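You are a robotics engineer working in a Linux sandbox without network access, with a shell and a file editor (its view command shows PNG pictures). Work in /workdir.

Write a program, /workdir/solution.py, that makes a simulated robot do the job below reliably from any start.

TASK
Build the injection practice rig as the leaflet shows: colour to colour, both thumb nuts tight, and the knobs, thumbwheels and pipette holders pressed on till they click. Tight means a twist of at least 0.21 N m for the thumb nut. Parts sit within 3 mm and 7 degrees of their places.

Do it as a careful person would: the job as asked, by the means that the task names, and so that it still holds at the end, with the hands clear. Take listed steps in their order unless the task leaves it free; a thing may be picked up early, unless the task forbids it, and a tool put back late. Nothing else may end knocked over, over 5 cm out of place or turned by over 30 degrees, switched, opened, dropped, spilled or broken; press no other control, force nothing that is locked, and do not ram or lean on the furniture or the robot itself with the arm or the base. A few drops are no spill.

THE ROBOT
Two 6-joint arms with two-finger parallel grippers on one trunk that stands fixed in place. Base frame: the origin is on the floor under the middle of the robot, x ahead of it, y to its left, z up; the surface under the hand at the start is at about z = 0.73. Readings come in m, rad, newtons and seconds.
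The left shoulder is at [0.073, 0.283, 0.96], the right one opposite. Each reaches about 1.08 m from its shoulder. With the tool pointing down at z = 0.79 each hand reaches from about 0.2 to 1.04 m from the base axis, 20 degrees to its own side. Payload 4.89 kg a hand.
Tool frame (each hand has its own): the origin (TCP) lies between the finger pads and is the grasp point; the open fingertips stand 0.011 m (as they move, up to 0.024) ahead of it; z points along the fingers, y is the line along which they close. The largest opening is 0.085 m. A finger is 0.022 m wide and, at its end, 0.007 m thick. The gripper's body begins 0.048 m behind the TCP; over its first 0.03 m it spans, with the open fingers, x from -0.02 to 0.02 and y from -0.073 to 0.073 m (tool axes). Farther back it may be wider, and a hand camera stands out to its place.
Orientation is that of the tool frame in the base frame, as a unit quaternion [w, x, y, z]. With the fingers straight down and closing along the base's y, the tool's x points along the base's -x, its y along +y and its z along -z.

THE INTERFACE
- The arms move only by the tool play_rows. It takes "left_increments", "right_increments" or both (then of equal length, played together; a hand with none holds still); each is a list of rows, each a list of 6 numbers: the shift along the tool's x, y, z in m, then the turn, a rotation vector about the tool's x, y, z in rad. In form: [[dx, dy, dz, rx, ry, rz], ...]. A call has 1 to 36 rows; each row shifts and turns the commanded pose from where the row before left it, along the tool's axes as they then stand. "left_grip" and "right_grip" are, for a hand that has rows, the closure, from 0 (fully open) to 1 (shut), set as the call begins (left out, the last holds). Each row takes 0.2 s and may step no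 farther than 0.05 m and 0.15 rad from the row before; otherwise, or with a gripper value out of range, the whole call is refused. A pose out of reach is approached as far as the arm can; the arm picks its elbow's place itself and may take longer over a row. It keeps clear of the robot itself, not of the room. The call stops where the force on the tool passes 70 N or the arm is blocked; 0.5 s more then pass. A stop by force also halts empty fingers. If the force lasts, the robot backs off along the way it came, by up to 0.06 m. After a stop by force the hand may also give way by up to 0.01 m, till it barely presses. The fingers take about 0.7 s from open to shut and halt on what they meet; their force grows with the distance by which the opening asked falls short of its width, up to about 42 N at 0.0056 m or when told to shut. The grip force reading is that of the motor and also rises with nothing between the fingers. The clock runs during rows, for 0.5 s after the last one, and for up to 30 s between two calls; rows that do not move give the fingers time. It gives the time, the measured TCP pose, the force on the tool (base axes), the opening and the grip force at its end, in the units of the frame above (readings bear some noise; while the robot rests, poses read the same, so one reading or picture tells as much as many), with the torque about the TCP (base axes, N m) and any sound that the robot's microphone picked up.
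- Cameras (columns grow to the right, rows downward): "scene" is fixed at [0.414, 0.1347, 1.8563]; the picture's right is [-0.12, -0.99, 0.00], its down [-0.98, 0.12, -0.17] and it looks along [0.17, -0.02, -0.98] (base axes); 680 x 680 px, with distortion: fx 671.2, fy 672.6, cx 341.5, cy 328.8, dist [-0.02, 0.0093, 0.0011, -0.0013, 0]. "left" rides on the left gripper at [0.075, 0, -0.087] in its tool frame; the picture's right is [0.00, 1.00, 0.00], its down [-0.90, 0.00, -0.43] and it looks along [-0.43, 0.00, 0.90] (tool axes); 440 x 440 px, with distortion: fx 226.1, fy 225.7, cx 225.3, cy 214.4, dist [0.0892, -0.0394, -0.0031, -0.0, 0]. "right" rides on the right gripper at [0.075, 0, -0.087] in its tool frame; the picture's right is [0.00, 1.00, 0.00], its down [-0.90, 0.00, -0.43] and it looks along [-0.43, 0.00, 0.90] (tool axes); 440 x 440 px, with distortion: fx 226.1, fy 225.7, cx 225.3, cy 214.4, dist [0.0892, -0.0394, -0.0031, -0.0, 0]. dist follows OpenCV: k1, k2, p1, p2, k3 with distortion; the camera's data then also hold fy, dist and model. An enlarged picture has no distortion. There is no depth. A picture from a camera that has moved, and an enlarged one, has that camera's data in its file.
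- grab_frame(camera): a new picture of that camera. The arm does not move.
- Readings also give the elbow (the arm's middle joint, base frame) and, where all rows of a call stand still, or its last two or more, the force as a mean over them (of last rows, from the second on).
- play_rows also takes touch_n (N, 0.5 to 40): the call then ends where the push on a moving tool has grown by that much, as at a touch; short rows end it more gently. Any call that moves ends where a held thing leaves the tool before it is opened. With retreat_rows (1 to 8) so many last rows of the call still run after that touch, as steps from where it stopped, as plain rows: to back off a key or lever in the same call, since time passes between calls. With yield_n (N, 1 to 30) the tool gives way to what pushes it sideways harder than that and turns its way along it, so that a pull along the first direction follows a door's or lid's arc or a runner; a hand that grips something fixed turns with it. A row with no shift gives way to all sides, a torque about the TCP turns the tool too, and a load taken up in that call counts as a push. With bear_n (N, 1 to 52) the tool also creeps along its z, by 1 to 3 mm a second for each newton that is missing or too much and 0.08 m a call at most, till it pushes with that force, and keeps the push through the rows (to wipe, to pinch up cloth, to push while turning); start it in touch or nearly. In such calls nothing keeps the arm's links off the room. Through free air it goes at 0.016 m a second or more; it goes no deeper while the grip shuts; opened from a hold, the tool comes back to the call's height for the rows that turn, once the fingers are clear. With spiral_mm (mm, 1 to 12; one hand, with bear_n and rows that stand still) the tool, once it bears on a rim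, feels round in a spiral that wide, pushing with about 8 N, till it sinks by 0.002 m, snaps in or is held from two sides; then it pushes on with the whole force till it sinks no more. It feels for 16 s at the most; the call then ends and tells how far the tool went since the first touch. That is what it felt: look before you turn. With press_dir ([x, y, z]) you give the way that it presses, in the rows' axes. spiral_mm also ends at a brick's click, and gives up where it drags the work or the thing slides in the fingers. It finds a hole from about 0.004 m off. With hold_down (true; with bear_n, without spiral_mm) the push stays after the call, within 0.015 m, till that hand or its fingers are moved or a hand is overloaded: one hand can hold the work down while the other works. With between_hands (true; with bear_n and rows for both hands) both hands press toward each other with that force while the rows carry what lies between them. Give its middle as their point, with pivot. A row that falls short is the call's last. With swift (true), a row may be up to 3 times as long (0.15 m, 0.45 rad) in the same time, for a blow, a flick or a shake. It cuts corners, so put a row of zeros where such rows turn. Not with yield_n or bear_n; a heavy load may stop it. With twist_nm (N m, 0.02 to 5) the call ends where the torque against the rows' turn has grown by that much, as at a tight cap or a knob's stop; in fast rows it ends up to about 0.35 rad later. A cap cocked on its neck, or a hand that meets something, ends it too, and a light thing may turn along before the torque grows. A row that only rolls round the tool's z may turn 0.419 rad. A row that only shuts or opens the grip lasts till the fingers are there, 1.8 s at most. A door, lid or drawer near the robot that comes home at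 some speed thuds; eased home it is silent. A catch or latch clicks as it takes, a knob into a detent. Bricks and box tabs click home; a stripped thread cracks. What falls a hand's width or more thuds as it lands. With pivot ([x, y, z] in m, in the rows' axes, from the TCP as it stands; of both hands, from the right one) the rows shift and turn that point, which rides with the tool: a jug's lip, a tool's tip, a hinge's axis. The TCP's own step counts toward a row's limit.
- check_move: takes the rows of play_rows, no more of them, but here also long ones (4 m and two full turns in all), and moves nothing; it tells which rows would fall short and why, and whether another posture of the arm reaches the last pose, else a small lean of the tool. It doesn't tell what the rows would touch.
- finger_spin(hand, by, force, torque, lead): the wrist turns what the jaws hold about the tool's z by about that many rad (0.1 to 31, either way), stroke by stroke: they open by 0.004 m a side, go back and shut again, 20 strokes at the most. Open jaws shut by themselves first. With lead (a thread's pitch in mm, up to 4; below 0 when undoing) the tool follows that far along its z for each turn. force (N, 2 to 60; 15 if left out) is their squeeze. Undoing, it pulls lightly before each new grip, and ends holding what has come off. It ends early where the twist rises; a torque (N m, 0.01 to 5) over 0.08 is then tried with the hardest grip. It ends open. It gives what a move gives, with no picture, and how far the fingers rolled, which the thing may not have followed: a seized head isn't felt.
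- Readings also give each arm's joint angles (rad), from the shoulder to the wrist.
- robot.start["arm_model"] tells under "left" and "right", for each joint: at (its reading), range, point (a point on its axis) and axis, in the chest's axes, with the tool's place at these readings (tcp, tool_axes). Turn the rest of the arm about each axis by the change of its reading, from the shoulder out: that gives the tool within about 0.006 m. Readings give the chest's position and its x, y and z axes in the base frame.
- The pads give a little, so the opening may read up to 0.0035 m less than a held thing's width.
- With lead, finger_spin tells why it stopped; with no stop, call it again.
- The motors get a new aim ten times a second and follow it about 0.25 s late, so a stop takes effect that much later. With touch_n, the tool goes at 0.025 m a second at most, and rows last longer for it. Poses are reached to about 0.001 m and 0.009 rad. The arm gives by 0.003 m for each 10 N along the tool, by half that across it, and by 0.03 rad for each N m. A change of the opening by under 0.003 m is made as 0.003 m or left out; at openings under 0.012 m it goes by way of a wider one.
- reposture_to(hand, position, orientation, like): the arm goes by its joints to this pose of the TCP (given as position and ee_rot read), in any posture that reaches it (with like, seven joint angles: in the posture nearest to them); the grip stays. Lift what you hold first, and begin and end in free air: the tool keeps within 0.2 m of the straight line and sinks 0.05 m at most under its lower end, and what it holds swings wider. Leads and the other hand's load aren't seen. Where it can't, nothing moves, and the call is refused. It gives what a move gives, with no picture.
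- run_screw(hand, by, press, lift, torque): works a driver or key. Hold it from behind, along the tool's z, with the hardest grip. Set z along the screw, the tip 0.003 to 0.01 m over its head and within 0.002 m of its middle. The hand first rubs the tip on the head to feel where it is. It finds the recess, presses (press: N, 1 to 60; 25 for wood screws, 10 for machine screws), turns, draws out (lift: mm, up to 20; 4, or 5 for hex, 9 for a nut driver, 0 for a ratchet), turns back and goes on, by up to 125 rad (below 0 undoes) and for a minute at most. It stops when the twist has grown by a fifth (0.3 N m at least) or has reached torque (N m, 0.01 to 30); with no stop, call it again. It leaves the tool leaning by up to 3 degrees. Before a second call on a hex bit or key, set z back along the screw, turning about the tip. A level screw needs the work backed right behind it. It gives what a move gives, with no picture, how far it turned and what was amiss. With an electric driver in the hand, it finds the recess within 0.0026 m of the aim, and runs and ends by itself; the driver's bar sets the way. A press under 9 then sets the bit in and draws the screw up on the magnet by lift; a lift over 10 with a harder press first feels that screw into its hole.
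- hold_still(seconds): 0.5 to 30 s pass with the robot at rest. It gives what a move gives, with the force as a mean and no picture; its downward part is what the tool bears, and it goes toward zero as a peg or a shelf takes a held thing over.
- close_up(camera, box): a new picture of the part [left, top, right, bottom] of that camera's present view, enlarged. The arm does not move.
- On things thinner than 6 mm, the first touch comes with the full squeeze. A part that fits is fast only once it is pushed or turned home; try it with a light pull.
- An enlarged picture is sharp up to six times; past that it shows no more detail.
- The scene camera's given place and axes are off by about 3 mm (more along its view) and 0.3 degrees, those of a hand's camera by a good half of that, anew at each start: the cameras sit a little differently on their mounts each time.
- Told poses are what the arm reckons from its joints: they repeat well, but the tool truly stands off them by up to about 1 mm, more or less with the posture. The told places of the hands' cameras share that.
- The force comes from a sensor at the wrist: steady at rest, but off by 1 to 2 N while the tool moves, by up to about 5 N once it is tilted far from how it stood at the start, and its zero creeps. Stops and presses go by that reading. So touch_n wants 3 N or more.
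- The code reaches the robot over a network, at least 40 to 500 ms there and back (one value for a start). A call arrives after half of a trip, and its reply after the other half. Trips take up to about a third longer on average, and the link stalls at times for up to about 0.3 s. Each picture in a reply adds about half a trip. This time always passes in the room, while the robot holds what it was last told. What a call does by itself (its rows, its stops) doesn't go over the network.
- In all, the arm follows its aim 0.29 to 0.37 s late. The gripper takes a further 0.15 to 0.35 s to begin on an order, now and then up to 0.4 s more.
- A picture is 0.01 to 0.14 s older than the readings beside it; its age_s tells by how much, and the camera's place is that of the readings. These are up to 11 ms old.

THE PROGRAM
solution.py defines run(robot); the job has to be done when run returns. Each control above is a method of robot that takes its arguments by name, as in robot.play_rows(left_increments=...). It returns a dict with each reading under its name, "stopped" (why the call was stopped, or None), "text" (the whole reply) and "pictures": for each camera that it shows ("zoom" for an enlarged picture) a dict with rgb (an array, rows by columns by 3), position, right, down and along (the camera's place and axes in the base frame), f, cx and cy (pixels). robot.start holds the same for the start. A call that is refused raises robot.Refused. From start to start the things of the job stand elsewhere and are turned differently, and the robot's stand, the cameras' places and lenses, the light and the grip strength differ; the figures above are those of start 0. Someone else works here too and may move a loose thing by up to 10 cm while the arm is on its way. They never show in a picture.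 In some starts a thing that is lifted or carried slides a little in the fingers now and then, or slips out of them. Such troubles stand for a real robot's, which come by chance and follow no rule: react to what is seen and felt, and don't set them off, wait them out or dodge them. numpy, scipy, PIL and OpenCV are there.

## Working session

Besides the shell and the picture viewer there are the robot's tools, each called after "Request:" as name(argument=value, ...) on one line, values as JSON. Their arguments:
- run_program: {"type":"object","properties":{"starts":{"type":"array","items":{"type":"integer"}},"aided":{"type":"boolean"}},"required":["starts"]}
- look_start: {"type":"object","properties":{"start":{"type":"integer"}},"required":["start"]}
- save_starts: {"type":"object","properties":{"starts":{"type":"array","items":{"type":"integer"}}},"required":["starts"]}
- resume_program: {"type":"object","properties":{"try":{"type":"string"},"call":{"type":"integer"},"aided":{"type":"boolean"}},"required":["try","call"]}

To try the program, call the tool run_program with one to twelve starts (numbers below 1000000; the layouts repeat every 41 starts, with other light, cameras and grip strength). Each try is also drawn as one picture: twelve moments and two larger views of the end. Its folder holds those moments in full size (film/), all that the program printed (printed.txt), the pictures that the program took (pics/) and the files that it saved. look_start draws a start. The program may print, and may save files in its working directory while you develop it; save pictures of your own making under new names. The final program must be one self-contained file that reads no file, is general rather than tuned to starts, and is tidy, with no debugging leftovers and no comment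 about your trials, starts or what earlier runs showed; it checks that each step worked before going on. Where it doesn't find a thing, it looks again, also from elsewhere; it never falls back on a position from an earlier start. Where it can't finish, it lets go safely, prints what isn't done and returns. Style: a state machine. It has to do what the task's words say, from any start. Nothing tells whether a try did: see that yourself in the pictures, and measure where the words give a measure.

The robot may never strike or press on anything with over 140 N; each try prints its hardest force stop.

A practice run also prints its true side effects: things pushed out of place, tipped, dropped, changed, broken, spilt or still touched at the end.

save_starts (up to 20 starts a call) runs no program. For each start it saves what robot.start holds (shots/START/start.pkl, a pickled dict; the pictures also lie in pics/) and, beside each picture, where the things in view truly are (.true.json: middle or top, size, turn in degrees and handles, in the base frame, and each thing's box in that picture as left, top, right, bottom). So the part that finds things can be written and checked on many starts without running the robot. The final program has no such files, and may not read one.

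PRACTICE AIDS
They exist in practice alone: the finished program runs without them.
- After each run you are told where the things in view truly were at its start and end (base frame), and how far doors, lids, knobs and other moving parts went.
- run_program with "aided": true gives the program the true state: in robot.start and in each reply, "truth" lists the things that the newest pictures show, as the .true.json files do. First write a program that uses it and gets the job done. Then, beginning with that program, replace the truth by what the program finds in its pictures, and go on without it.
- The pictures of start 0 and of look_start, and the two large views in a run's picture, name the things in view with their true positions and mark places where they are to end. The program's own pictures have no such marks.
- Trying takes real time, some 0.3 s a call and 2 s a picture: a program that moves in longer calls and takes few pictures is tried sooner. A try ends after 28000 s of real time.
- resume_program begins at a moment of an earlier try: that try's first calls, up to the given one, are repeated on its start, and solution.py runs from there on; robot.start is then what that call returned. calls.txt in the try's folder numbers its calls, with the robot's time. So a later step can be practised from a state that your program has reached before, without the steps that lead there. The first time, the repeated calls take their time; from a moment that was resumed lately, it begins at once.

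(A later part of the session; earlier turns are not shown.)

View /workdir/tmp/a.png

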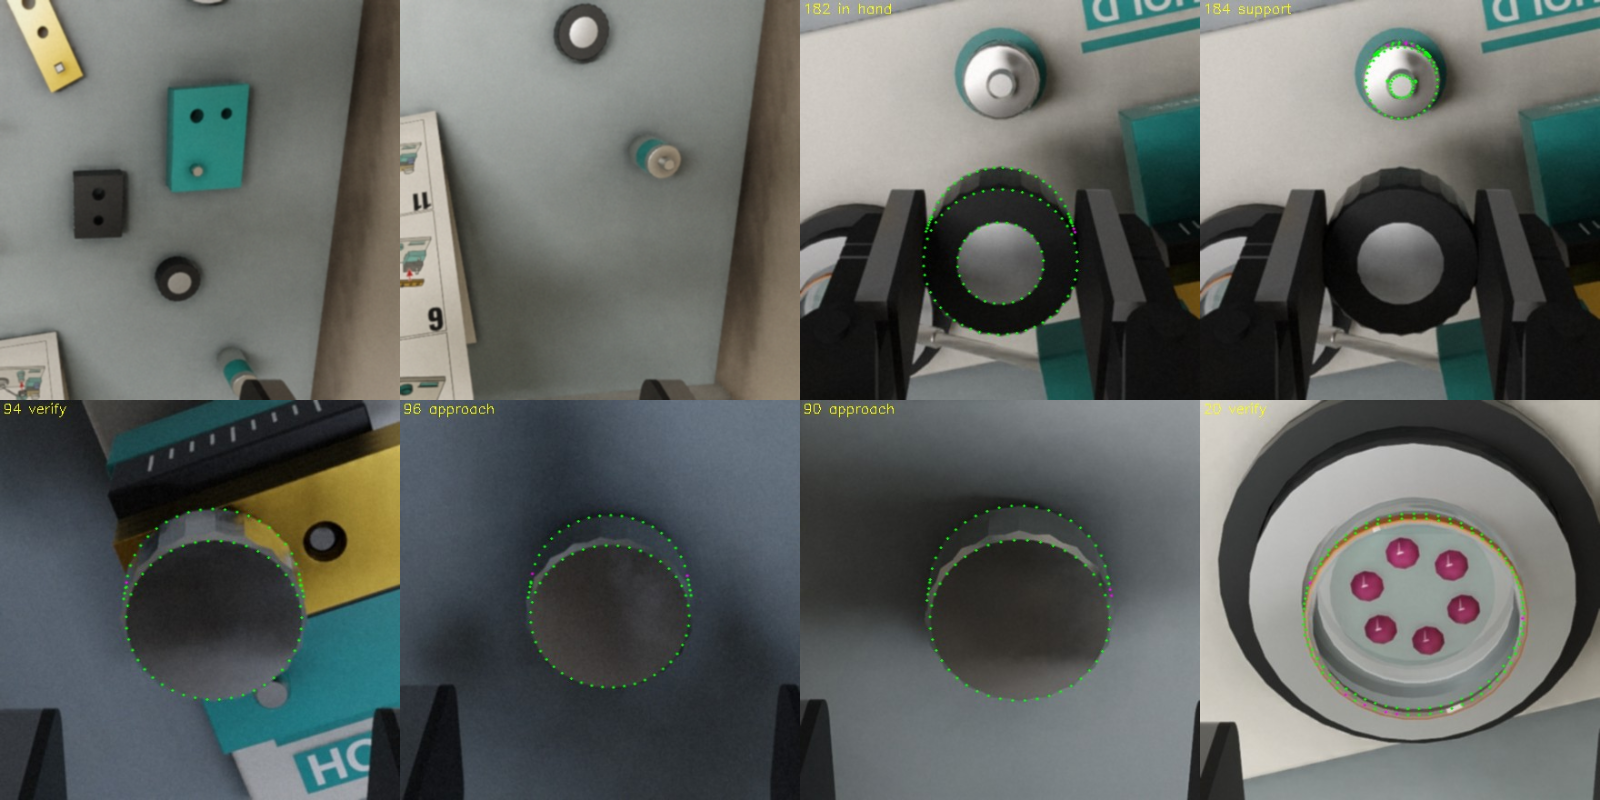

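```bash
cd /workdir && ls && wc -l src/* && cat final.sh build.sh
```

```text
__pycache__
build.sh
dev
final.sh
pics
runs
shots
solution.py
src
start0
tmp
    91 src/10_geom.py
   107 src/20_shape.py
   213 src/25_kit.py
   347 src/30_vision.py
   138 src/35_find.py
   211 src/40_arm.py
   153 src/50_room.py
   243 src/55_plan.py
   584 src/60_job.py
  2087 total
#!/bin/bash
cd /workdir; cat src/*.py | grep -v '^ *self\.trace(' > solution.py; python -m py_compile solution.py
#!/bin/bash
cd /workdir; cat src/*.py "$@" > solution.py; python -m py_compile solution.py
```

```bash
cd /workdir && cat src/30_vision.py
```

```text
# ---------------------------------------------------------------- pictures

HUES = {"red": 30, "gold": 76, "teal": 200, "blue": 254, "pink": 0}


def likeness(rgb, colour):
    """How well pixels match a named colour, from 0 to 1."""
    red, green, blue = np.moveaxis(rgb, -1, 0)
    value = np.maximum(np.maximum(red, green), blue)
    a, b = (red - green) / (value + 10), ((red + green) / 2 - blue) / (value + 10)
    vivid = np.clip((np.hypot(a, b) - 0.18) / 0.11, 0, 1)
    if colour == "grey":
        return (1 - vivid) * np.clip((value - 50) / 30, 0, 1)
    if colour == "black":
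        return (1 - vivid) * np.clip((140 - value) / 50, 0, 1)
    return vivid * np.clip((30 - np.abs(wrap(np.arctan2(b, a) - HUES[colour] * DEG)) / DEG) / 12, 0, 1)


def camera_pose(picture):
    frame = pose(*picture["position"])
    frame[:3, :3] = Rotation.from_matrix(np.stack([picture[k] for k in ("right", "down", "along")], 1)).as_matrix()
    return frame


def sample(image, pixels):
    pixels = pixels.astype(np.float32)
    return cv2.remap(image, pixels[..., 0], pixels[..., 1], cv2.INTER_LINEAR, borderMode=cv2.BORDER_REPLICATE)


class View:
    """An undistorted picture, the place of its camera, and the shapes that rode in front of it."""

    def __init__(self, picture, arm=None, riders=()):
        self.told, self.arm, self.riders = camera_pose(picture), arm, list(riders)
        self.f, self.centre = picture["f"], np.array([picture["cx"], picture["cy"]])
        self.image = cv2.GaussianBlur(picture["rgb"].astype(np.float32), (0, 0), 0.7)
        self.size = len(self.image)
        self.cache = {}

    @property
    def camera(self):
        return self.told @ self.arm.correction if self.arm else self.told

    def project(self, points):
        seen = apply(inv(self.camera), points)
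        depth = np.maximum(seen[:, 2], 1e-3)
        return seen[:, :2] / depth[:, None] * self.f + self.centre, depth

    def rays(self, pixels):
        return np.concatenate([(pixels - self.centre) / self.f, np.ones(pixels.shape[:-1] + (1,))], -1)

    def shows(self, points, blockers, own=()):
        """Which of the points are in the picture, and hidden neither by the blockers nor by their own shape."""
        eye = self.camera[:3, 3]
        pixels, depth = self.project(points)
        shown = (depth > 0.02) & (pixels > 5).all(1) & (pixels < self.size - 6).all(1)
        for screens, grow in ((own, -0.00015), (self.riders, 0.0005), (blockers, 0.0005)):
            for shape, frame in screens:
                if shown.any():
                    inward = inv(frame)
                    shown[shown] = ~shape.hides(apply(inward, eye), apply(inward, points[shown]), grow)
        return shown

    def edges(self, shape, frame, reach, blockers):
        """Seeks the picture's edge within reach of each edge point of a shape.

        Gives the points, the way in which they would move across their edges (pixels per m), the offsets
        found (pixels), the clearness of each edge (0 to 1), each point's share where several coincide, and the scale.
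        """
        camera = self.camera
        points, tangents = shape.outline(apply(inv(frame), camera[:3, 3]))
        shown = self.shows(apply(frame, points), blockers, [(shape, frame)])
        if shown.sum() < 4:
            return None
        points, tangents = apply(frame, points[shown]), tangents[shown] @ frame[:3, :3].T
        pixels, depth = self.project(points)
        along = self.project(points + 1e-4 * tangents)[0] - pixels
        along /= norm(along, axis=1, keepdims=True) + 1e-12
        across = np.c_[-along[:, 1], along[:, 0]]
        scale = self.f / np.median(depth)
        span = int(max(2, np.ceil(reach * scale)))
        steps = np.arange(-span - 2, span + 3)
        line = pixels[:, None] + steps[:, None] * across[:, None]
        profile = sum(sample(self.image, line + k * along[:, None]) for k in (-1.5, 0, 1.5)) / 3
        slope = norm(profile[:, 2:] - profile[:, :-2], axis=2) / (profile.mean((1, 2))[:, None] + 25)
        a, b, c = slope[:, :-2], slope[:, 1:-1], slope[:, 2:]
        merit = np.where((b >= a) & (b > c), b / (b + 0.15), 0) * np.exp(-(steps[2:-2] / (span + 1)) ** 2)
        best = np.arange(len(merit)), merit.argmax(1)
        a, b, c = a[best], b[best], c[best]
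        offset = np.clip(steps[2:-2][best[1]] + 0.5 * (a - c) / np.minimum(a - 2 * b + c, -1e-6), -span - 1, span + 1)
        clear = np.clip((b - 0.025) / 0.07, 0, 1) * (merit[best] > 0) * (1 - (offset / (span + 1)) ** 2) ** 2
        ways = np.c_[across * self.f, -(across * (pixels - self.centre)).sum(1)] / depth[:, None] @ camera[:3, :3].T
        share = 1 / np.maximum(1 - cdist(pixels, pixels) / (0.8 * shape.step * MM * scale), 0).sum(1)
        return points, ways, offset, clear, share, scale

    def field(self, name, cell):
        """One feature for the search, smoothed to a cell's width and halved in size."""
        if name not in self.cache:
            self.cache[name] = self.feature(name)
        if (name, cell) not in self.cache:
            ray = self.camera[:3, :3] @ self.rays(np.full(2, self.size / 2))
            width = max(0.4 * cell * self.f * max(-ray[2], 0.3) / (self.camera[2, 3] - BENCH_Z), 0.5)
            self.cache[name, cell] = cv2.GaussianBlur(self.cache[name], (0, 0), width) * np.float32(5 * width if name == "edges" else 1)
        return self.cache[name, cell]

    def feature(self, name):
        half = (self.size // 2,) * 2
        if name == "open":
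            grid = np.stack(np.meshgrid(*[(np.arange(44) + 0.5) * self.size / 44] * 2), -1).reshape(-1, 2)
            far, eye = apply(self.camera, self.rays(grid)), self.camera[:3, 3]
            hidden = far[:, 2] > eye[2] - 0.3
            for shape, frame in self.riders:
                hidden |= shape.hides(apply(inv(frame), eye), apply(inv(frame), far), 0.001)
            return cv2.resize((~hidden).reshape(44, 44).astype(np.float32), half)
        if name != "edges":
            return likeness(cv2.resize(self.image, half, interpolation=cv2.INTER_AREA), name)
        smooth = cv2.GaussianBlur(self.image, (0, 0), 0.7)
        gx, gy = cv2.Sobel(smooth, -1, 1, 0, scale=0.25), cv2.Sobel(smooth, -1, 0, 1, scale=0.25)
        xx, xy, yy = (gx * gx).sum(2), (gx * gy).sum(2), (gy * gy).sum(2)
        strength = np.sqrt(xx + yy) / (smooth.mean(2) + 25)
        angle = 0.5 * np.arctan2(2 * xy, xx - yy)
        across = np.stack([np.cos(angle), np.sin(angle)], -1)
        grid = np.stack(np.meshgrid(*[np.arange(self.size, dtype=np.float32)] * 2), -1)
        crest = (strength >= sample(strength, grid + across)) & (strength > sample(strength, grid - across))
        normal = np.dstack([across * self.f, -(across * (grid - self.centre)).sum(2)]) @ self.camera[:2, :3].T
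        double = 2 * np.arctan2(normal[..., 1], normal[..., 0])
        amount = crest * np.clip((strength - 0.015) / 0.08, 0, 1)
        edges = np.dstack([amount * np.cos(double), amount * np.sin(double)]).astype(np.float32)
        return cv2.resize(edges, half, interpolation=cv2.INTER_AREA)


# ---------------------------------------------------------------- finding and measuring

class Layer:
    """Several views laid over each other on one level plane, as a square map in which shapes are sought."""

    def __init__(self, views, middle, half, cell):
        self.views, self.cell = views, cell
        self.size = 2 * int(half / cell) + 1
        self.corner = np.array(middle) - np.array([1, 1, 0]) * (self.size // 2) * cell
        self.maps = {}

    def map(self, name):
        if name not in self.maps:
            total, weights = 0.0, 1e-3
            for view in self.views:
                inward = inv(view.camera)
                lens = np.array([[view.f, 0, view.centre[0] - 0.5], [0, view.f, view.centre[1] - 0.5], [0, 0, 2]])
                warp = lens @ np.c_[inward[:3, :2] * self.cell, apply(inward, self.corner)]
                weight, value = (cv2.warpPerspective(view.field(n, self.cell), warp, (self.size, self.size),
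                                                     flags=cv2.INTER_LINEAR | cv2.WARP_INVERSE_MAP) for n in ("open", name))
                weight = weight[..., None] ** 2
                total, weights = total + weight * np.atleast_3d(value), weights + weight
            mean = total / weights
            self.maps[name] = mean / np.maximum(norm(mean, axis=2, keepdims=True), 1)
        return self.maps[name]

    def headings(self):
        """For each of eight headings, a map of how clearly an edge runs that way."""
        edges = self.map("edges")
        return [-edges[..., 0] * np.float32(np.cos(a)) - edges[..., 1] * np.float32(np.sin(a)) for a in np.arange(8) * np.pi / 4]

    def search(self, kind, count, yaws=None):
        """The likeliest poses of a kind whose face lies in this layer."""
        shape = kind.shape
        on_face = (np.abs(shape.points[:, 2] - kind.face) < 1.7 * self.cell) & (np.abs(shape.tangents[:, 2]) < 0.1)
        keep = np.flatnonzero(on_face)[::max(1, on_face.sum() // 60)]
        points, headings = shape.points[keep], np.arctan2(shape.tangents[keep, 1], shape.tangents[keep, 0])
        spots = [(c, p) for c, group in shape.spots for p in group if abs(p[2] - kind.face) < 0.0105]
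        extent = norm(shape.points[:, :2], axis=1).max()
        margin = int(extent / self.cell) + 2

        def padded(image, share):
            return np.pad((image * share * 20000).astype(np.int16), margin)

        share = (0.65 if spots else 1.0) / len(points)
        bins = [padded(image, share) for image in self.headings()]
        colours = {c: padded(self.map(c)[..., 0], 0.35 / len(spots)) for c in {c for c, _ in spots}}
        if yaws is None:
            yaws = np.linspace(0, kind.turn, int(kind.turn * extent / (2 * self.cell)) + 1, endpoint=False)
        best, best_yaw = np.zeros((self.size, self.size), np.int16), np.zeros((self.size, self.size), np.float32)
        for yaw in yaws:
            score = np.zeros_like(best)
            images = [bins[i] for i in np.rint((headings + yaw) * 8 / np.pi).astype(int) % 8] + [colours[c] for c, _ in spots]
            cells = np.rint(apply(pose(yaw=yaw), [*points, *(p for _, p in spots)]) / self.cell).astype(int) + margin
            for image, (x, y, _) in zip(images, cells):
                score += image[y:y + self.size, x:x + self.size]
            best_yaw[score > best] = yaw
            np.maximum(best, score, out=best)
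        found = []
        for _ in range(count):
            y, x = np.unravel_index(best.argmax(), best.shape)
            found.append(pose(*(self.corner + (x * self.cell, y * self.cell, -kind.face)), best_yaw[y, x]))
            cv2.circle(best, (int(x), int(y)), 6, 0, -1)
        return found


class Pile:
    """Layers at all heights over one patch, and the relief of the known things on it: for a shape that may lie anyhow."""

    def __init__(self, views, shape, middle, half, known, cell=0.002):
        self.shape, self.cell = shape, cell
        self.margin = int(norm(shape.skin - shape.middle, axis=1).max() / cell) + 2
        self.count = 2 * int(half / cell) + 1
        half = (self.count // 2 + self.margin + 0.5) * cell
        self.ground = Layer(views, (*middle[:2], BENCH_Z), half, cell)
        self.relief = self.relief_of(known)
        self.colours = sorted({colour for colour, _ in shape.spots})
        levels = max(self.relief.max(), round((middle[2] - BENCH_Z) / cell)) + min(2 * self.margin, 36)
        self.maps = np.zeros((levels, 8 + len(self.colours), *self.relief.shape), np.int8)
        for level, maps in enumerate(self.maps):
            layer = Layer(views, (*middle[:2], BENCH_Z + level * cell), half, cell)
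            maps[:] = 100 * np.array(layer.headings() + [layer.map(colour)[..., 0] for colour in self.colours])

    def relief_of(self, known):
        """The height, in cells, at which a thing would come to lie on each cell; it passes under what overhangs."""
        relief = np.zeros((self.ground.size,) * 2, np.int16)
        hulls = [(apply(frame, hull) - self.ground.corner) / self.cell for shape, frame in known for hull in shape.hulls]
        for hull in sorted(hulls, key=lambda h: h[:, 2].min()):
            outline = cv2.convexHull(np.rint(hull[:, :2]).astype(np.int32))
            top = cv2.fillConvexPoly(np.zeros_like(relief), outline, round(hull[:, 2].max()))
            np.maximum(relief, top, out=relief, where=relief > hull[:, 2].min() - 0.016 / self.cell)
        return relief

    def template(self, up):
        """With this direction of the shape up, from its middle: edges that show from above, their headings, and its underside."""
        shape, turn = self.shape, upended(up)[:3, :3]
        eye = shape.middle + 0.3 * np.asarray(up)
        points, tangents = shape.outline(eye)
        keep = np.flatnonzero(~shape.hides(eye, points, -0.00015) & (np.abs(tangents @ up) < 0.75))
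        flat = (points[keep] @ turn.T)[:, :2]
        shares = np.cumsum(1 / np.maximum(1 - cdist(flat, flat) / 0.003, 0).sum(1))
        keep = keep[np.searchsorted(shares, (np.arange(48) + 0.5) / 48 * shares[-1])]
        tangents = tangents[keep] @ turn.T
        under = shape.skin[~shape.hides(2 * shape.middle - eye, shape.skin, -0.0005)]
        under = (under[::len(under) // 70 + 1] - shape.middle) @ turn.T
        under[:, :2] *= np.maximum(1 - self.cell / (norm(under[:, :2], axis=1, keepdims=True) + 1e-9), 0)
        return (points[keep] - shape.middle) @ turn.T, np.arctan2(tangents[:, 1], tangents[:, 0]), under

    def search(self, lies, turns, count):
        """The likeliest poses, best first. A lie is the shape's direction that is up, and the height of its middle (None: on the relief)."""
        size, margin, cell = self.ground.size, self.margin, self.cell
        rows, columns = np.mgrid[:self.count, :self.count] + margin
        stride = self.maps[0].size
        flat = np.pad(self.maps.ravel(), (margin * stride, 2 * margin * stride))
        found = []
        for up, height in lies:
            points, headings, under = self.template(up)
            spots = apply(upended(up), np.vstack([group for _, group in self.shape.spots]) - self.shape.middle)
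            colours = [8 + self.colours.index(colour) for colour, group in self.shape.spots for _ in group]
            for yaw in np.arange(turns) * 2 * np.pi / turns:
                turn = pose(yaw=yaw)
                level = np.full(rows.shape, 0 if height is None else round((height - BENCH_Z) / cell), np.int16)
                for x, y, z in np.rint(apply(turn, under) / cell).astype(int).tolist() if height is None else ():
                    np.maximum(level, self.relief[y + margin:, x + margin:][:self.count, :self.count] - z, out=level)
                cells = (level.astype(int) * stride + (rows - margin) * size + columns - margin).ravel()
                channels = np.r_[np.rint((headings + yaw) * 8 / np.pi).astype(int) % 8, colours]
                starts = (np.rint(apply(turn, np.vstack([points, spots])) / cell).astype(int) + margin) @ (1, size, stride)
                votes = np.array([flat[start:].take(cells, mode="clip") for start in starts + channels * size ** 2])
                score = sum(share / len(part) * part.sum(0, np.int16) for share, part in zip((0.007, 0.003), np.split(votes, [len(points)])))
                score = score.reshape(rows.shape)
                for _ in range(count):
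                    y, x = np.unravel_index(score.argmax(), score.shape)
                    place = self.ground.corner + cell * np.array([x + margin, y + margin, level[y, x]])
                    found.append((score[y, x], pose(*place, yaw) @ upended(up) @ pose(*-self.shape.middle)))
                    cv2.circle(score, (int(x), int(y)), 8, 0, -1)
        return [frame for _, frame in sorted(found, key=lambda f: -f[0])]


def fit(views, shape, frame, spread, reaches, blockers=(), axes=None):
    """Moves a shape till its edges lie on those of the views. Spread tells, in mm and degrees about the axes, how far it may be off."""
    axes = frame if axes is None else axes
    stiffness = np.diag(1 / (np.array(spread) * np.repeat([MM, DEG], 3)) ** 2)
    change, moved = np.zeros(6), frame
    for reach in reaches:
        normal, pull = stiffness.copy(), -stiffness @ change
        for view in views:
            seen = view.edges(shape, moved, reach * MM, blockers)
            if seen:
                slopes, offset, weight = equations(seen, axes)
                normal += slopes.T @ (slopes * weight[:, None])
                pull += slopes.T @ (weight * offset)
        change = change + np.linalg.solve(normal, pull)
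        moved = axes @ twist(change) @ inv(axes) @ frame
    return moved


def equations(seen, axes):
    """For edges that were seen: how they move with a shift and turn about the axes, how far they are off, and their weights."""
    points, ways, offset, clear, share, scale = seen
    ways = ways @ axes[:3, :3]
    weight = clear / (0.5 + (0.00015 * scale) ** 2) * min(1, 30 / (clear.sum() + 1))
    return np.c_[ways, np.cross(apply(inv(axes), points), ways)], offset, weight


class Match:
    """How well views bear a pose out: merit from 0 to 1, and evidence, which also grows with the length of edge that shows."""

    def __init__(self, views, shape, frame, blockers=(), reach=0.7):
        self.frame, self.centre = frame, apply(frame, shape.middle)
        clear, self.extent, colours = 0.0, 0.0, [[]]
        for view in views:
            seen = view.edges(shape, frame, reach * MM, blockers)
            if seen:
                clear, self.extent = clear + seen[3] @ seen[4], self.extent + seen[4].sum()
                for colour, points in shape.spots:
                    own = [(shape, frame)] if shape.distance(points[:1]) > 0 else []
                    points = points[view.shows(apply(frame, points), blockers, own)]
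                    if len(points):
                        colours.append(likeness(sample(view.image, view.project(apply(frame, points))[0][None])[0], colour))
        colours = np.concatenate(colours)
        self.merit = clear / (self.extent + 4) * min(0.3 + 1.4 * (colours.sum() + 0.03) / (len(colours) + 0.1), 1)
        self.evidence = (self.merit - 0.3) * np.sqrt(self.extent)


def fit_with_camera(arm, views, shape, first, correction):
    """Fits the pose of a thing that stands level, seen from several sides, together with how the hand's camera sits."""
    stiffness = 1 / (np.array([20, 20, 0.001, 0.02, 0.02, 5, 2, 2, 2, 0.25, 0.25, 0.25]) * np.repeat([MM, DEG] * 2, 3)) ** 2
    change, frame, arm.correction = np.r_[np.zeros(6), untwist(correction)], first, correction
    for reach in (6, 5, 4, 4, 3, 3, 2, 1.5, 1, 0.7, 0.7):
        normal, pull = np.diag(stiffness), -stiffness * change
        for view in views:
            seen = view.edges(shape, frame, reach * MM, ())
            if seen:
                slopes, offset, weight = equations(seen, frame)
                slopes = np.c_[slopes, -equations(seen, view.camera)[0]]
                normal += slopes.T @ (slopes * weight[:, None])
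                pull += slopes.T @ (weight * offset)
        change = change + np.linalg.solve(normal, pull)
        frame, arm.correction = first @ twist(change[:6]), twist(change[6:])
    return Match(views, shape, frame), arm.correction


def calibrate(arm, views, shape, frame):
    """Sets a hand's camera right by the best of such fits, begun from several places; gives the thing's pose."""
    for _ in range(3):
        correction = arm.correction
        fits = [fit_with_camera(arm, views, shape, frame @ pose(*shift), correction) for shift in ((0, 0, 0), *around(0.006, 0, 4))]
        match, arm.correction = max(fits, key=lambda found: found[0].merit)
        frame = match.frame
        if match.merit > 0.88:
            break
    if match.merit < 0.7:
        raise Trouble("the pictures of the base do not agree")
    return frame
```

```bash
cd /workdir && cat src/10_geom.py src/20_shape.py src/25_kit.py
```

```text
import collections
import contextlib
import functools
import heapq
import itertools
import re

import cv2
import numpy as np
from scipy.spatial.distance import cdist
from scipy.spatial.transform import Rotation

MM = 0.001
DEG = np.pi / 180
BENCH_Z = 0.73
inv = np.linalg.inv
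norm = np.linalg.norm


class Trouble(Exception):
    """Something did not go as planned."""


class NoWay(Trouble):
    """No free way leads to a pose."""


class Dropped(Trouble):
    """The held part has left the fingers."""


# ---------------------------------------------------------------- poses (4 x 4 matrices)

def pose(x=0.0, y=0.0, z=0.0, yaw=0.0):
    c, s = np.cos(yaw), np.sin(yaw)
    return np.array([[c, -s, 0, x], [s, c, 0, y], [0, 0, 1, z], [0, 0, 0, 1.0]])


def twist(six):
    """The pose that a shift and a rotation vector stand for."""
    out = np.eye(4)
    out[:3, :3] = cv2.Rodrigues(np.array(six[3:], float))[0]
    out[:3, 3] = six[:3]
    return out


def untwist(frame):
    return np.r_[frame[:3, 3], Rotation.from_matrix(frame[:3, :3]).as_rotvec()]


def pitch(angle):
    return twist([0, 0, 0, 0, angle, 0])


def upended(up):
    """The shortest turn that makes this direction point up."""
    axis = np.array([up[1], -up[0] - 1e-9, 0])
    return twist([0, 0, 0, *(axis / norm(axis) * np.arctan2(norm(axis), up[2]))])


def about(point, turn):
    return pose(*point) @ turn @ pose(*-np.asarray(point))


def raised(frame, height):
    return pose(z=height) @ frame


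def apply(frame, points):
    return np.asarray(points) @ frame[:3, :3].T + frame[:3, 3]


def yaw_of(frame):
    return np.arctan2(frame[1, 0], frame[0, 0])


def wrap(angle):
    return (angle + np.pi) % (2 * np.pi) - np.pi


def apart(a, b):
    """Level distance between two poses."""
    return norm(a[:2, 3] - b[:2, 3])


def lean_of(frame):
    return np.arccos(np.clip(frame[2, 2], -1, 1))


UP = np.array([0.0, 0.0, 1.0])
DOWN = np.diag([1.0, -1.0, -1.0, 1.0])


# ---------------------------------------------------------------- shapes

class Shape:
    """A rigid thing as edges, round rods, solids and coloured spots. It is built in mm, with z up from its foot."""

    def __init__(self, step=2.0):
        self.step = step
        self.points, self.tangents = np.zeros((0, 3)), np.zeros((0, 3))
        self.rods, self.solids, self.hulls, self.spots = [], [], [], []
        self.skin, self.middle = np.zeros((0, 3)), np.zeros(3)
        self.reach, self.clear = 0.0, False

    def add(self, points, tangents):
        self.points = np.vstack([self.points, points * MM])
        self.tangents = np.vstack([self.tangents, tangents])

    def along(self, a, b):
        a, b = np.array(a, float), np.array(b, float)
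        count = max(2, int(norm(b - a) / self.step + 0.37))
        return a + np.outer((np.arange(count) + 0.5) / count, b - a), (b - a) / norm(b - a)

    def line(self, a, b):
        points, way = self.along(a, b)
        self.add(points, np.tile(way, (len(points), 1)))

    def rectangle(self, x0, x1, y0, y1, z):
        corners = [(x0, y0, z), (x1, y0, z), (x1, y1, z), (x0, y1, z)]
        for a, b in zip(corners, corners[1:] + corners[:1]):
            self.line(a, b)

    def circle(self, x, y, z, radius):
        count = max(20, int(2 * np.pi * radius / self.step + 0.37))
        a = np.arange(count) * 2 * np.pi / count
        self.add(np.c_[x + radius * np.cos(a), y + radius * np.sin(a), z + 0 * a],
                 np.c_[-np.sin(a), np.cos(a), 0 * a])

    def rod(self, a, b, radius):
        points, way = self.along(a, b)
        self.rods.append((points * MM, way, radius * MM))

    def solid(self, is_round, middle, half, slant, grain):
        """A box or an upright drum, slanted about its y axis, with points spread over its surface."""
        frame, half = pose(*np.multiply(middle, MM)) @ pitch(slant), np.abs(half) * MM
        grid = np.stack(np.meshgrid(*[np.linspace(-1, 1, int(2 * h / MM / grain) + 2) for h in half]), -1).reshape(-1, 3)
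        grid = grid[np.abs(grid).max(1) > 0.999]
        if is_round:
            grid[:, :2] /= np.maximum(norm(grid[:, :2], axis=1, keepdims=True), 1)
        self.solids.append((is_round, inv(frame), half))
        self.hulls.append(apply(frame, grid * half))
        self.skin = np.vstack(self.hulls)
        self.middle = self.hulls[0].mean(0)
        self.reach = norm(self.skin, axis=1).max()

    def box(self, x0, x1, y0, y1, z0, z1, slant=0.0):
        low, high = np.array([x0, y0, z0]), np.array([x1, y1, z1])
        self.solid(False, (low + high) / 2, (high - low) / 2, slant, 4 * self.step)

    def drum(self, x, y, radius, z0, z1, slant=0.0):
        self.solid(True, (x, y, (z0 + z1) / 2), (radius, radius, (z1 - z0) / 2), slant, 4 * self.step)

    def spot(self, colour, points):
        self.spots.append((colour, np.array(points, float) * MM))

    def outline(self, eye):
        """Edge points and their tangents, as seen from a place in the shape's own frame."""
        points, tangents = [self.points], [self.tangents]
        for axis, way, radius in self.rods:
            out = eye - axis[0]
            out = out - way * (out @ way)
            near = min(radius / max(norm(out), 1e-6), 1.0)
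            out /= max(norm(out), 1e-6)
            for side in (1, -1):
                points.append(axis + radius * (near * out + side * np.sqrt(1 - near ** 2) * np.cross(way, out)))
                tangents.append(np.tile(way, (len(axis), 1)))
        return np.vstack(points), np.vstack(tangents)

    def hides(self, eye, points, grow):
        """Which of the points lie behind one of the solids, these grown by so much."""
        hidden = np.zeros(len(points), bool)
        for is_round, inward, half in () if self.clear else self.solids:
            start, ray, half = apply(inward, eye), (points - eye) @ inward[:3, :3].T + 1e-12, half + grow
            a, b = (-half - start) / ray, (half - start) / ray
            enter, leave = np.maximum(np.minimum(a, b).max(1), 0), np.minimum(np.maximum(a, b).min(1), 1)
            if is_round:
                square = (ray[:, :2] ** 2).sum(1)
                middle = -ray[:, :2] @ start[:2] / square
                chord = np.sqrt(np.maximum(middle ** 2 - (start[:2] @ start[:2] - half[0] ** 2) / square, 0))
                enter, leave = np.maximum(enter, middle - chord), np.minimum(leave, middle + chord)
            hidden |= enter < leave
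        return hidden

    def distance(self, points, body_only=False):
        """How far the nearest of the points is from the solids, or from the first of them; below zero inside."""
        least = 1.0
        for is_round, inward, half in self.solids[:1] if body_only else self.solids:
            local = np.abs(apply(inward, points))
            if is_round:
                local[:, 0], local[:, 1] = np.hypot(local[:, 0], local[:, 1]), 0
            out = local - half
            least = min(least, (norm(np.maximum(out, 0), axis=1) + np.minimum(out.max(1), 0)).min())
        return least


def around(radius, z, count=8, x=0.0, y=0.0):
    return [(x + radius * np.cos(a), y + radius * np.sin(a), z) for a in np.arange(count) * 2 * np.pi / count]


# ---------------------------------------------------------------- the things of the kit and of the room, in mm

SIDES = {"teal": -1, "red": 1}


def block(length, width, height, colour, bevel=0.2, holes=()):
    shape = Shape()
    x, y = length / 2, width / 2
    for z, inset in ((0, 0), (height, bevel)):
        shape.rectangle(inset - x, x - inset, inset - y, y - inset, z)
        for hole_x, hole_y, radius in holes:
            shape.circle(hole_x, hole_y, z, radius)
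    for corner in itertools.product((-x, x), (-y, y)):
        shape.line((*corner, 1), (*corner, height - 1))
    shape.box(-x, x, -y, y, 0, height)
    shape.spot(colour, list(itertools.product((4 - x, 0, x - 4), (4 - y, y - 4), [0.6 * height])))
    return shape


def puck(radius, height, colour, top, foot=0.0, bore=0.0):
    shape = Shape()
    shape.circle(0, 0, height, top)
    shape.circle(0, 0, foot + 0.5, radius)
    if bore:
        shape.circle(0, 0, 0, bore)
    shape.rod((0, 0, foot + 2), (0, 0, height - 2), radius)
    shape.drum(0, 0, radius, foot, height - 0.5)
    shape.spot(colour, around(radius - 4, 0.6 * height))
    return shape


def add_pin(shape, x, y, radius, foot, top):
    shape.circle(x, y, top, radius - 0.95)
    shape.rod((x, y, foot + 1), (x, y, top - 2), radius)
    shape.drum(x, y, radius, foot, top - 1)


def base_shape():
    shape = Shape(4.0)
    shape.rectangle(-161.7, 161.7, -69.7, 69.7, 15.2)
    shape.box(-161.7, 161.7, -69.7, 69.7, 0, 15.2)
    shape.circle(0, 30, 23.6, 35.86)
    shape.circle(0, 30, 23.6, 29.5)
    shape.circle(0, 30, 15.2, 35.9)
    shape.drum(0, 30, 35.86, 15, 23.6)
    shape.spot("black", around(32.5, 23, 8, 0, 30))
    for colour, side in SIDES.items():
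        for radius, z in ((15.4, 29.5), (11.46, 29.5), (15.4, 15.2)):
            shape.circle(70 * side, -42, z, radius)
        shape.drum(70 * side, -42, 15.4, 15, 29.5)
        shape.rectangle(103 * side, 147 * side, -62.6, -49.7, 15.6)
        shape.rectangle(100 * side, 150 * side, -46.1, -42.1, 15.6)
        add_pin(shape, 140 * side, 30, 4, 20, 93)
        add_pin(shape, 120 * side, 30, 3, 20, 79.1)
        shape.spot(colour, [(x * side, y, 15.6) for x in (106, 125, 144) for y in (-61, -44)])
    return shape


def insert_shape():
    shape = puck(29, 14, "grey", 28.8)
    shape.circle(0, 0, 14, 19.7)
    shape.circle(0, 0, 11, 14.9)
    return shape


def dish_shape():
    shape = Shape()
    shape.circle(0, 0, 12, 18.9)
    shape.circle(0, 0, 10, 18.9)
    for x, y, z in around(9, 2.2, 6):
        shape.circle(x, y, z, 2.95)
    shape.drum(0, 0, 19, 0, 12)
    shape.clear = True
    shape.spot("pink", around(9, 4.2, 6))
    return shape


def fine_shape():
    shape = block(48, 36, 18, "black", holes=[(10, 0, 4.96), (-10, 0, 4.03)])
    for x, y in itertools.product(range(-16, 17, 4), (-18, 18)):
        shape.line((x + 0.5, y, 3.5), (x + 0.5, y, 8.8 if x % 16 else 14))
    return shape


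def nut_shape():
    shape = puck(14.8, 16, "grey", 14, foot=3, bore=4.3)
    shape.circle(0, 0, 0, 8)
    shape.drum(0, 0, 8, 0, 3)
    return shape


def coarse_shape(colour):
    side = SIDES[colour]
    shape = block(50, 70, 22, colour, holes=[(9 * side, 17, 4.7), (-11 * side, 17, 3.83)])
    add_pin(shape, 9 * side, -19, 4, 22, 31)
    return shape


def gold_shape():
    shape = block(70, 24, 12, "gold", holes=[(21, 0, 4.6), (1, 0, 3.7)])
    shape.rectangle(-26, -20, -3, 3, 18.5)
    shape.rectangle(-24.85, -21.15, -1.85, 1.85, 20)
    shape.box(-26, -20, -3, 3, 12, 18.5)
    return shape


def bore_shape():
    """The rim of a knob's bore, which alone tells its two ends apart."""
    shape = Shape()
    shape.circle(0, 0, 0, 4.7)
    shape.drum(0, 0, 11.8, 0, 17.5)
    return shape


def wheel_shape():
    shape = puck(16.8, 16, "black", 16, bore=4.7)
    shape.circle(0, 0, 16, 8.95)
    return shape


def barrel_shape(colour):
    shape = Shape()
    for z, radius in ((0.5, 10.9), (21.6, 10.9), (40, 10.9), (46, 10.15)):
        shape.circle(0, 0, z, radius)
    shape.rod((0, 0, 2), (0, 0, 44), 10.9)
    shape.drum(0, 0, 10.9, 0, 45.3)
    add_pin(shape, 0, 0, 4, 46, 55)
    shape.spot(colour, around(11, 26, 12) + around(11, 35, 12))
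    return shape


def holder_shape(colour):
    """The block with the pipette that slants down through it towards +x."""
    shape = block(40, 18, 16, colour, bevel=0.25)
    shape.rectangle(-13.5, -6.5, -3.5, 3.5, 0)
    slant = 37 * DEG
    for first, last, radius in ((-17, -4, 2), (-26, -20, 2.9), (24, 55, 2), (60, 66, 3), (68, 94, 0.8)):
        a, b = (np.array([4 + d * np.cos(slant), 0, 16 - d * np.sin(slant)]) for d in (first, last))
        if radius > 1:
            shape.rod(a, b, radius)
        shape.solid(True, (a + b) / 2, (radius, radius, (last - first) / 2), np.pi / 2 + slant, 6)
    return shape


def rack_shape():
    shape = Shape(4.0)
    shape.rectangle(-125, 125, -20, 20, 3)
    shape.box(-125, 125, -20, 20, 0, 3)
    for side in SIDES.values():
        shape.box(95 * side, 121 * side, -13, 13, 0, 58)
    return shape


def bench_shape():
    """The work place, from the yellow line's front end; x runs to the back and y to the left."""
    shape = Shape(12.0)
    shape.line((0, -200, 0), (0, 800, 0))
    shape.line((0, 800, 0), (800, 800, 0))
    for y in (-5, 5):
        shape.line((5, y, 0), (795, y, 0))
    shape.spot("gold", [(x, 0, 0) for x in range(10, 800, 20)])
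    return shape


def leaflet_shape():
    """The leaflet on its stand, from the middle of its lower edge; it leans back along x."""
    shape = Shape(8.0)
    shape.line((0, -211, 2), (0, 211, 2))
    for y in (-211, 211):
        shape.line((0, y, 2), (154, y, 259))
    shape.solid(False, (79, 0, 129), (2, 211, 151), np.arctan2(154, 259), 200)
    shape.box(0, 160, -211, 211, 0, 3)
    return shape


class Kind:
    """A sort of thing, in mm and degrees.

    face: the height at which it is sought; turn: the yaw after which it looks alike; cell: the grain of that search;
    doubles: the yaws that only a close fit tells apart; rest: its pitch as it stands on the bench.
    grip: the fingertips' height over its foot; slant: how far the hand may be tilted to it when it goes on;
    depth: how far it goes onto its place; spare: how much of that it may have left when the hand stops;
    button: for a part that clicks on, the x and z at which it is pressed and the fingers' opening for that.
    """

    def __init__(self, name, shape, face, turn, cell=1.5, doubles=(0,), rest=0, grip=3, slant=0, depth=0, spare=0, button=None):
        self.name, self.shape = name, shape
        self.is_round, _, self.half = shape.solids[0] if shape.solids else (False, None, None)
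        self.face, self.cell, self.grip, self.depth, self.spare = np.multiply((face, cell, grip, depth, spare), MM)
        self.turn, self.slant, self.doubles = turn * DEG, slant * DEG, np.multiply(doubles, DEG)
        self.up = np.array([-np.sin(rest * DEG), 0, np.cos(rest * DEG)])
        self.button = button and tuple(np.multiply(button, MM))


KNOB_BORE = bore_shape()
BENCH = Kind("bench", bench_shape(), 0, 360, 6)
LEAFLET = Kind("leaflet", leaflet_shape(), 2, 360, 4)
BASE = Kind("base", base_shape(), 17, 360, 4)
RACK = Kind("rack", rack_shape(), 3, 180, 3)
INSERT = Kind("stage insert", insert_shape(), 13, 0, grip=5.5, slant=15, depth=4.6)
DISH = Kind("dish", dish_shape(), 3, 60, doubles=(-20, 0, 20), grip=4.5, slant=15, depth=4)
RISER = Kind("riser", block(44, 26, 14, "grey", 0.4, [(10, 0, 4.88), (-10, 0, 3.99)]), 13, 180, doubles=(0, 180), depth=78, spare=7)
FINE = Kind("fine drive", fine_shape(), 17, 180, doubles=(0, 180), depth=42)
GOLD = Kind("gold arm", gold_shape(), 13, 360, grip=2.5, depth=24)
NUT = Kind("thumb nut", nut_shape(), 17, 0, depth=12, spare=7.5)
KNOB = Kind("knob", puck(11.8, 18, "blue", 11.4, bore=4.7), 17, 0, slant=23, depth=9, spare=1.5, button=(0, 18, 0))
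WHEEL = Kind("thumbwheel", wheel_shape(), 17, 0, slant=23, depth=9, spare=1.5, button=(0, 16, 0))
COARSE = {c: Kind(c + " coarse drive", coarse_shape(c), 22, 360, depth=64) for c in SIDES}
BARREL = {c: Kind(c + " barrel", barrel_shape(c), 46, 0, grip=18, slant=30, depth=14) for c in SIDES}
HOLDER = {c: Kind(c + " pipette holder", holder_shape(c), 16, 180, rest=-22.3, slant=23, depth=8, spare=6.5,
                  button=(-10, 16, 9.5)) for c in SIDES}
```

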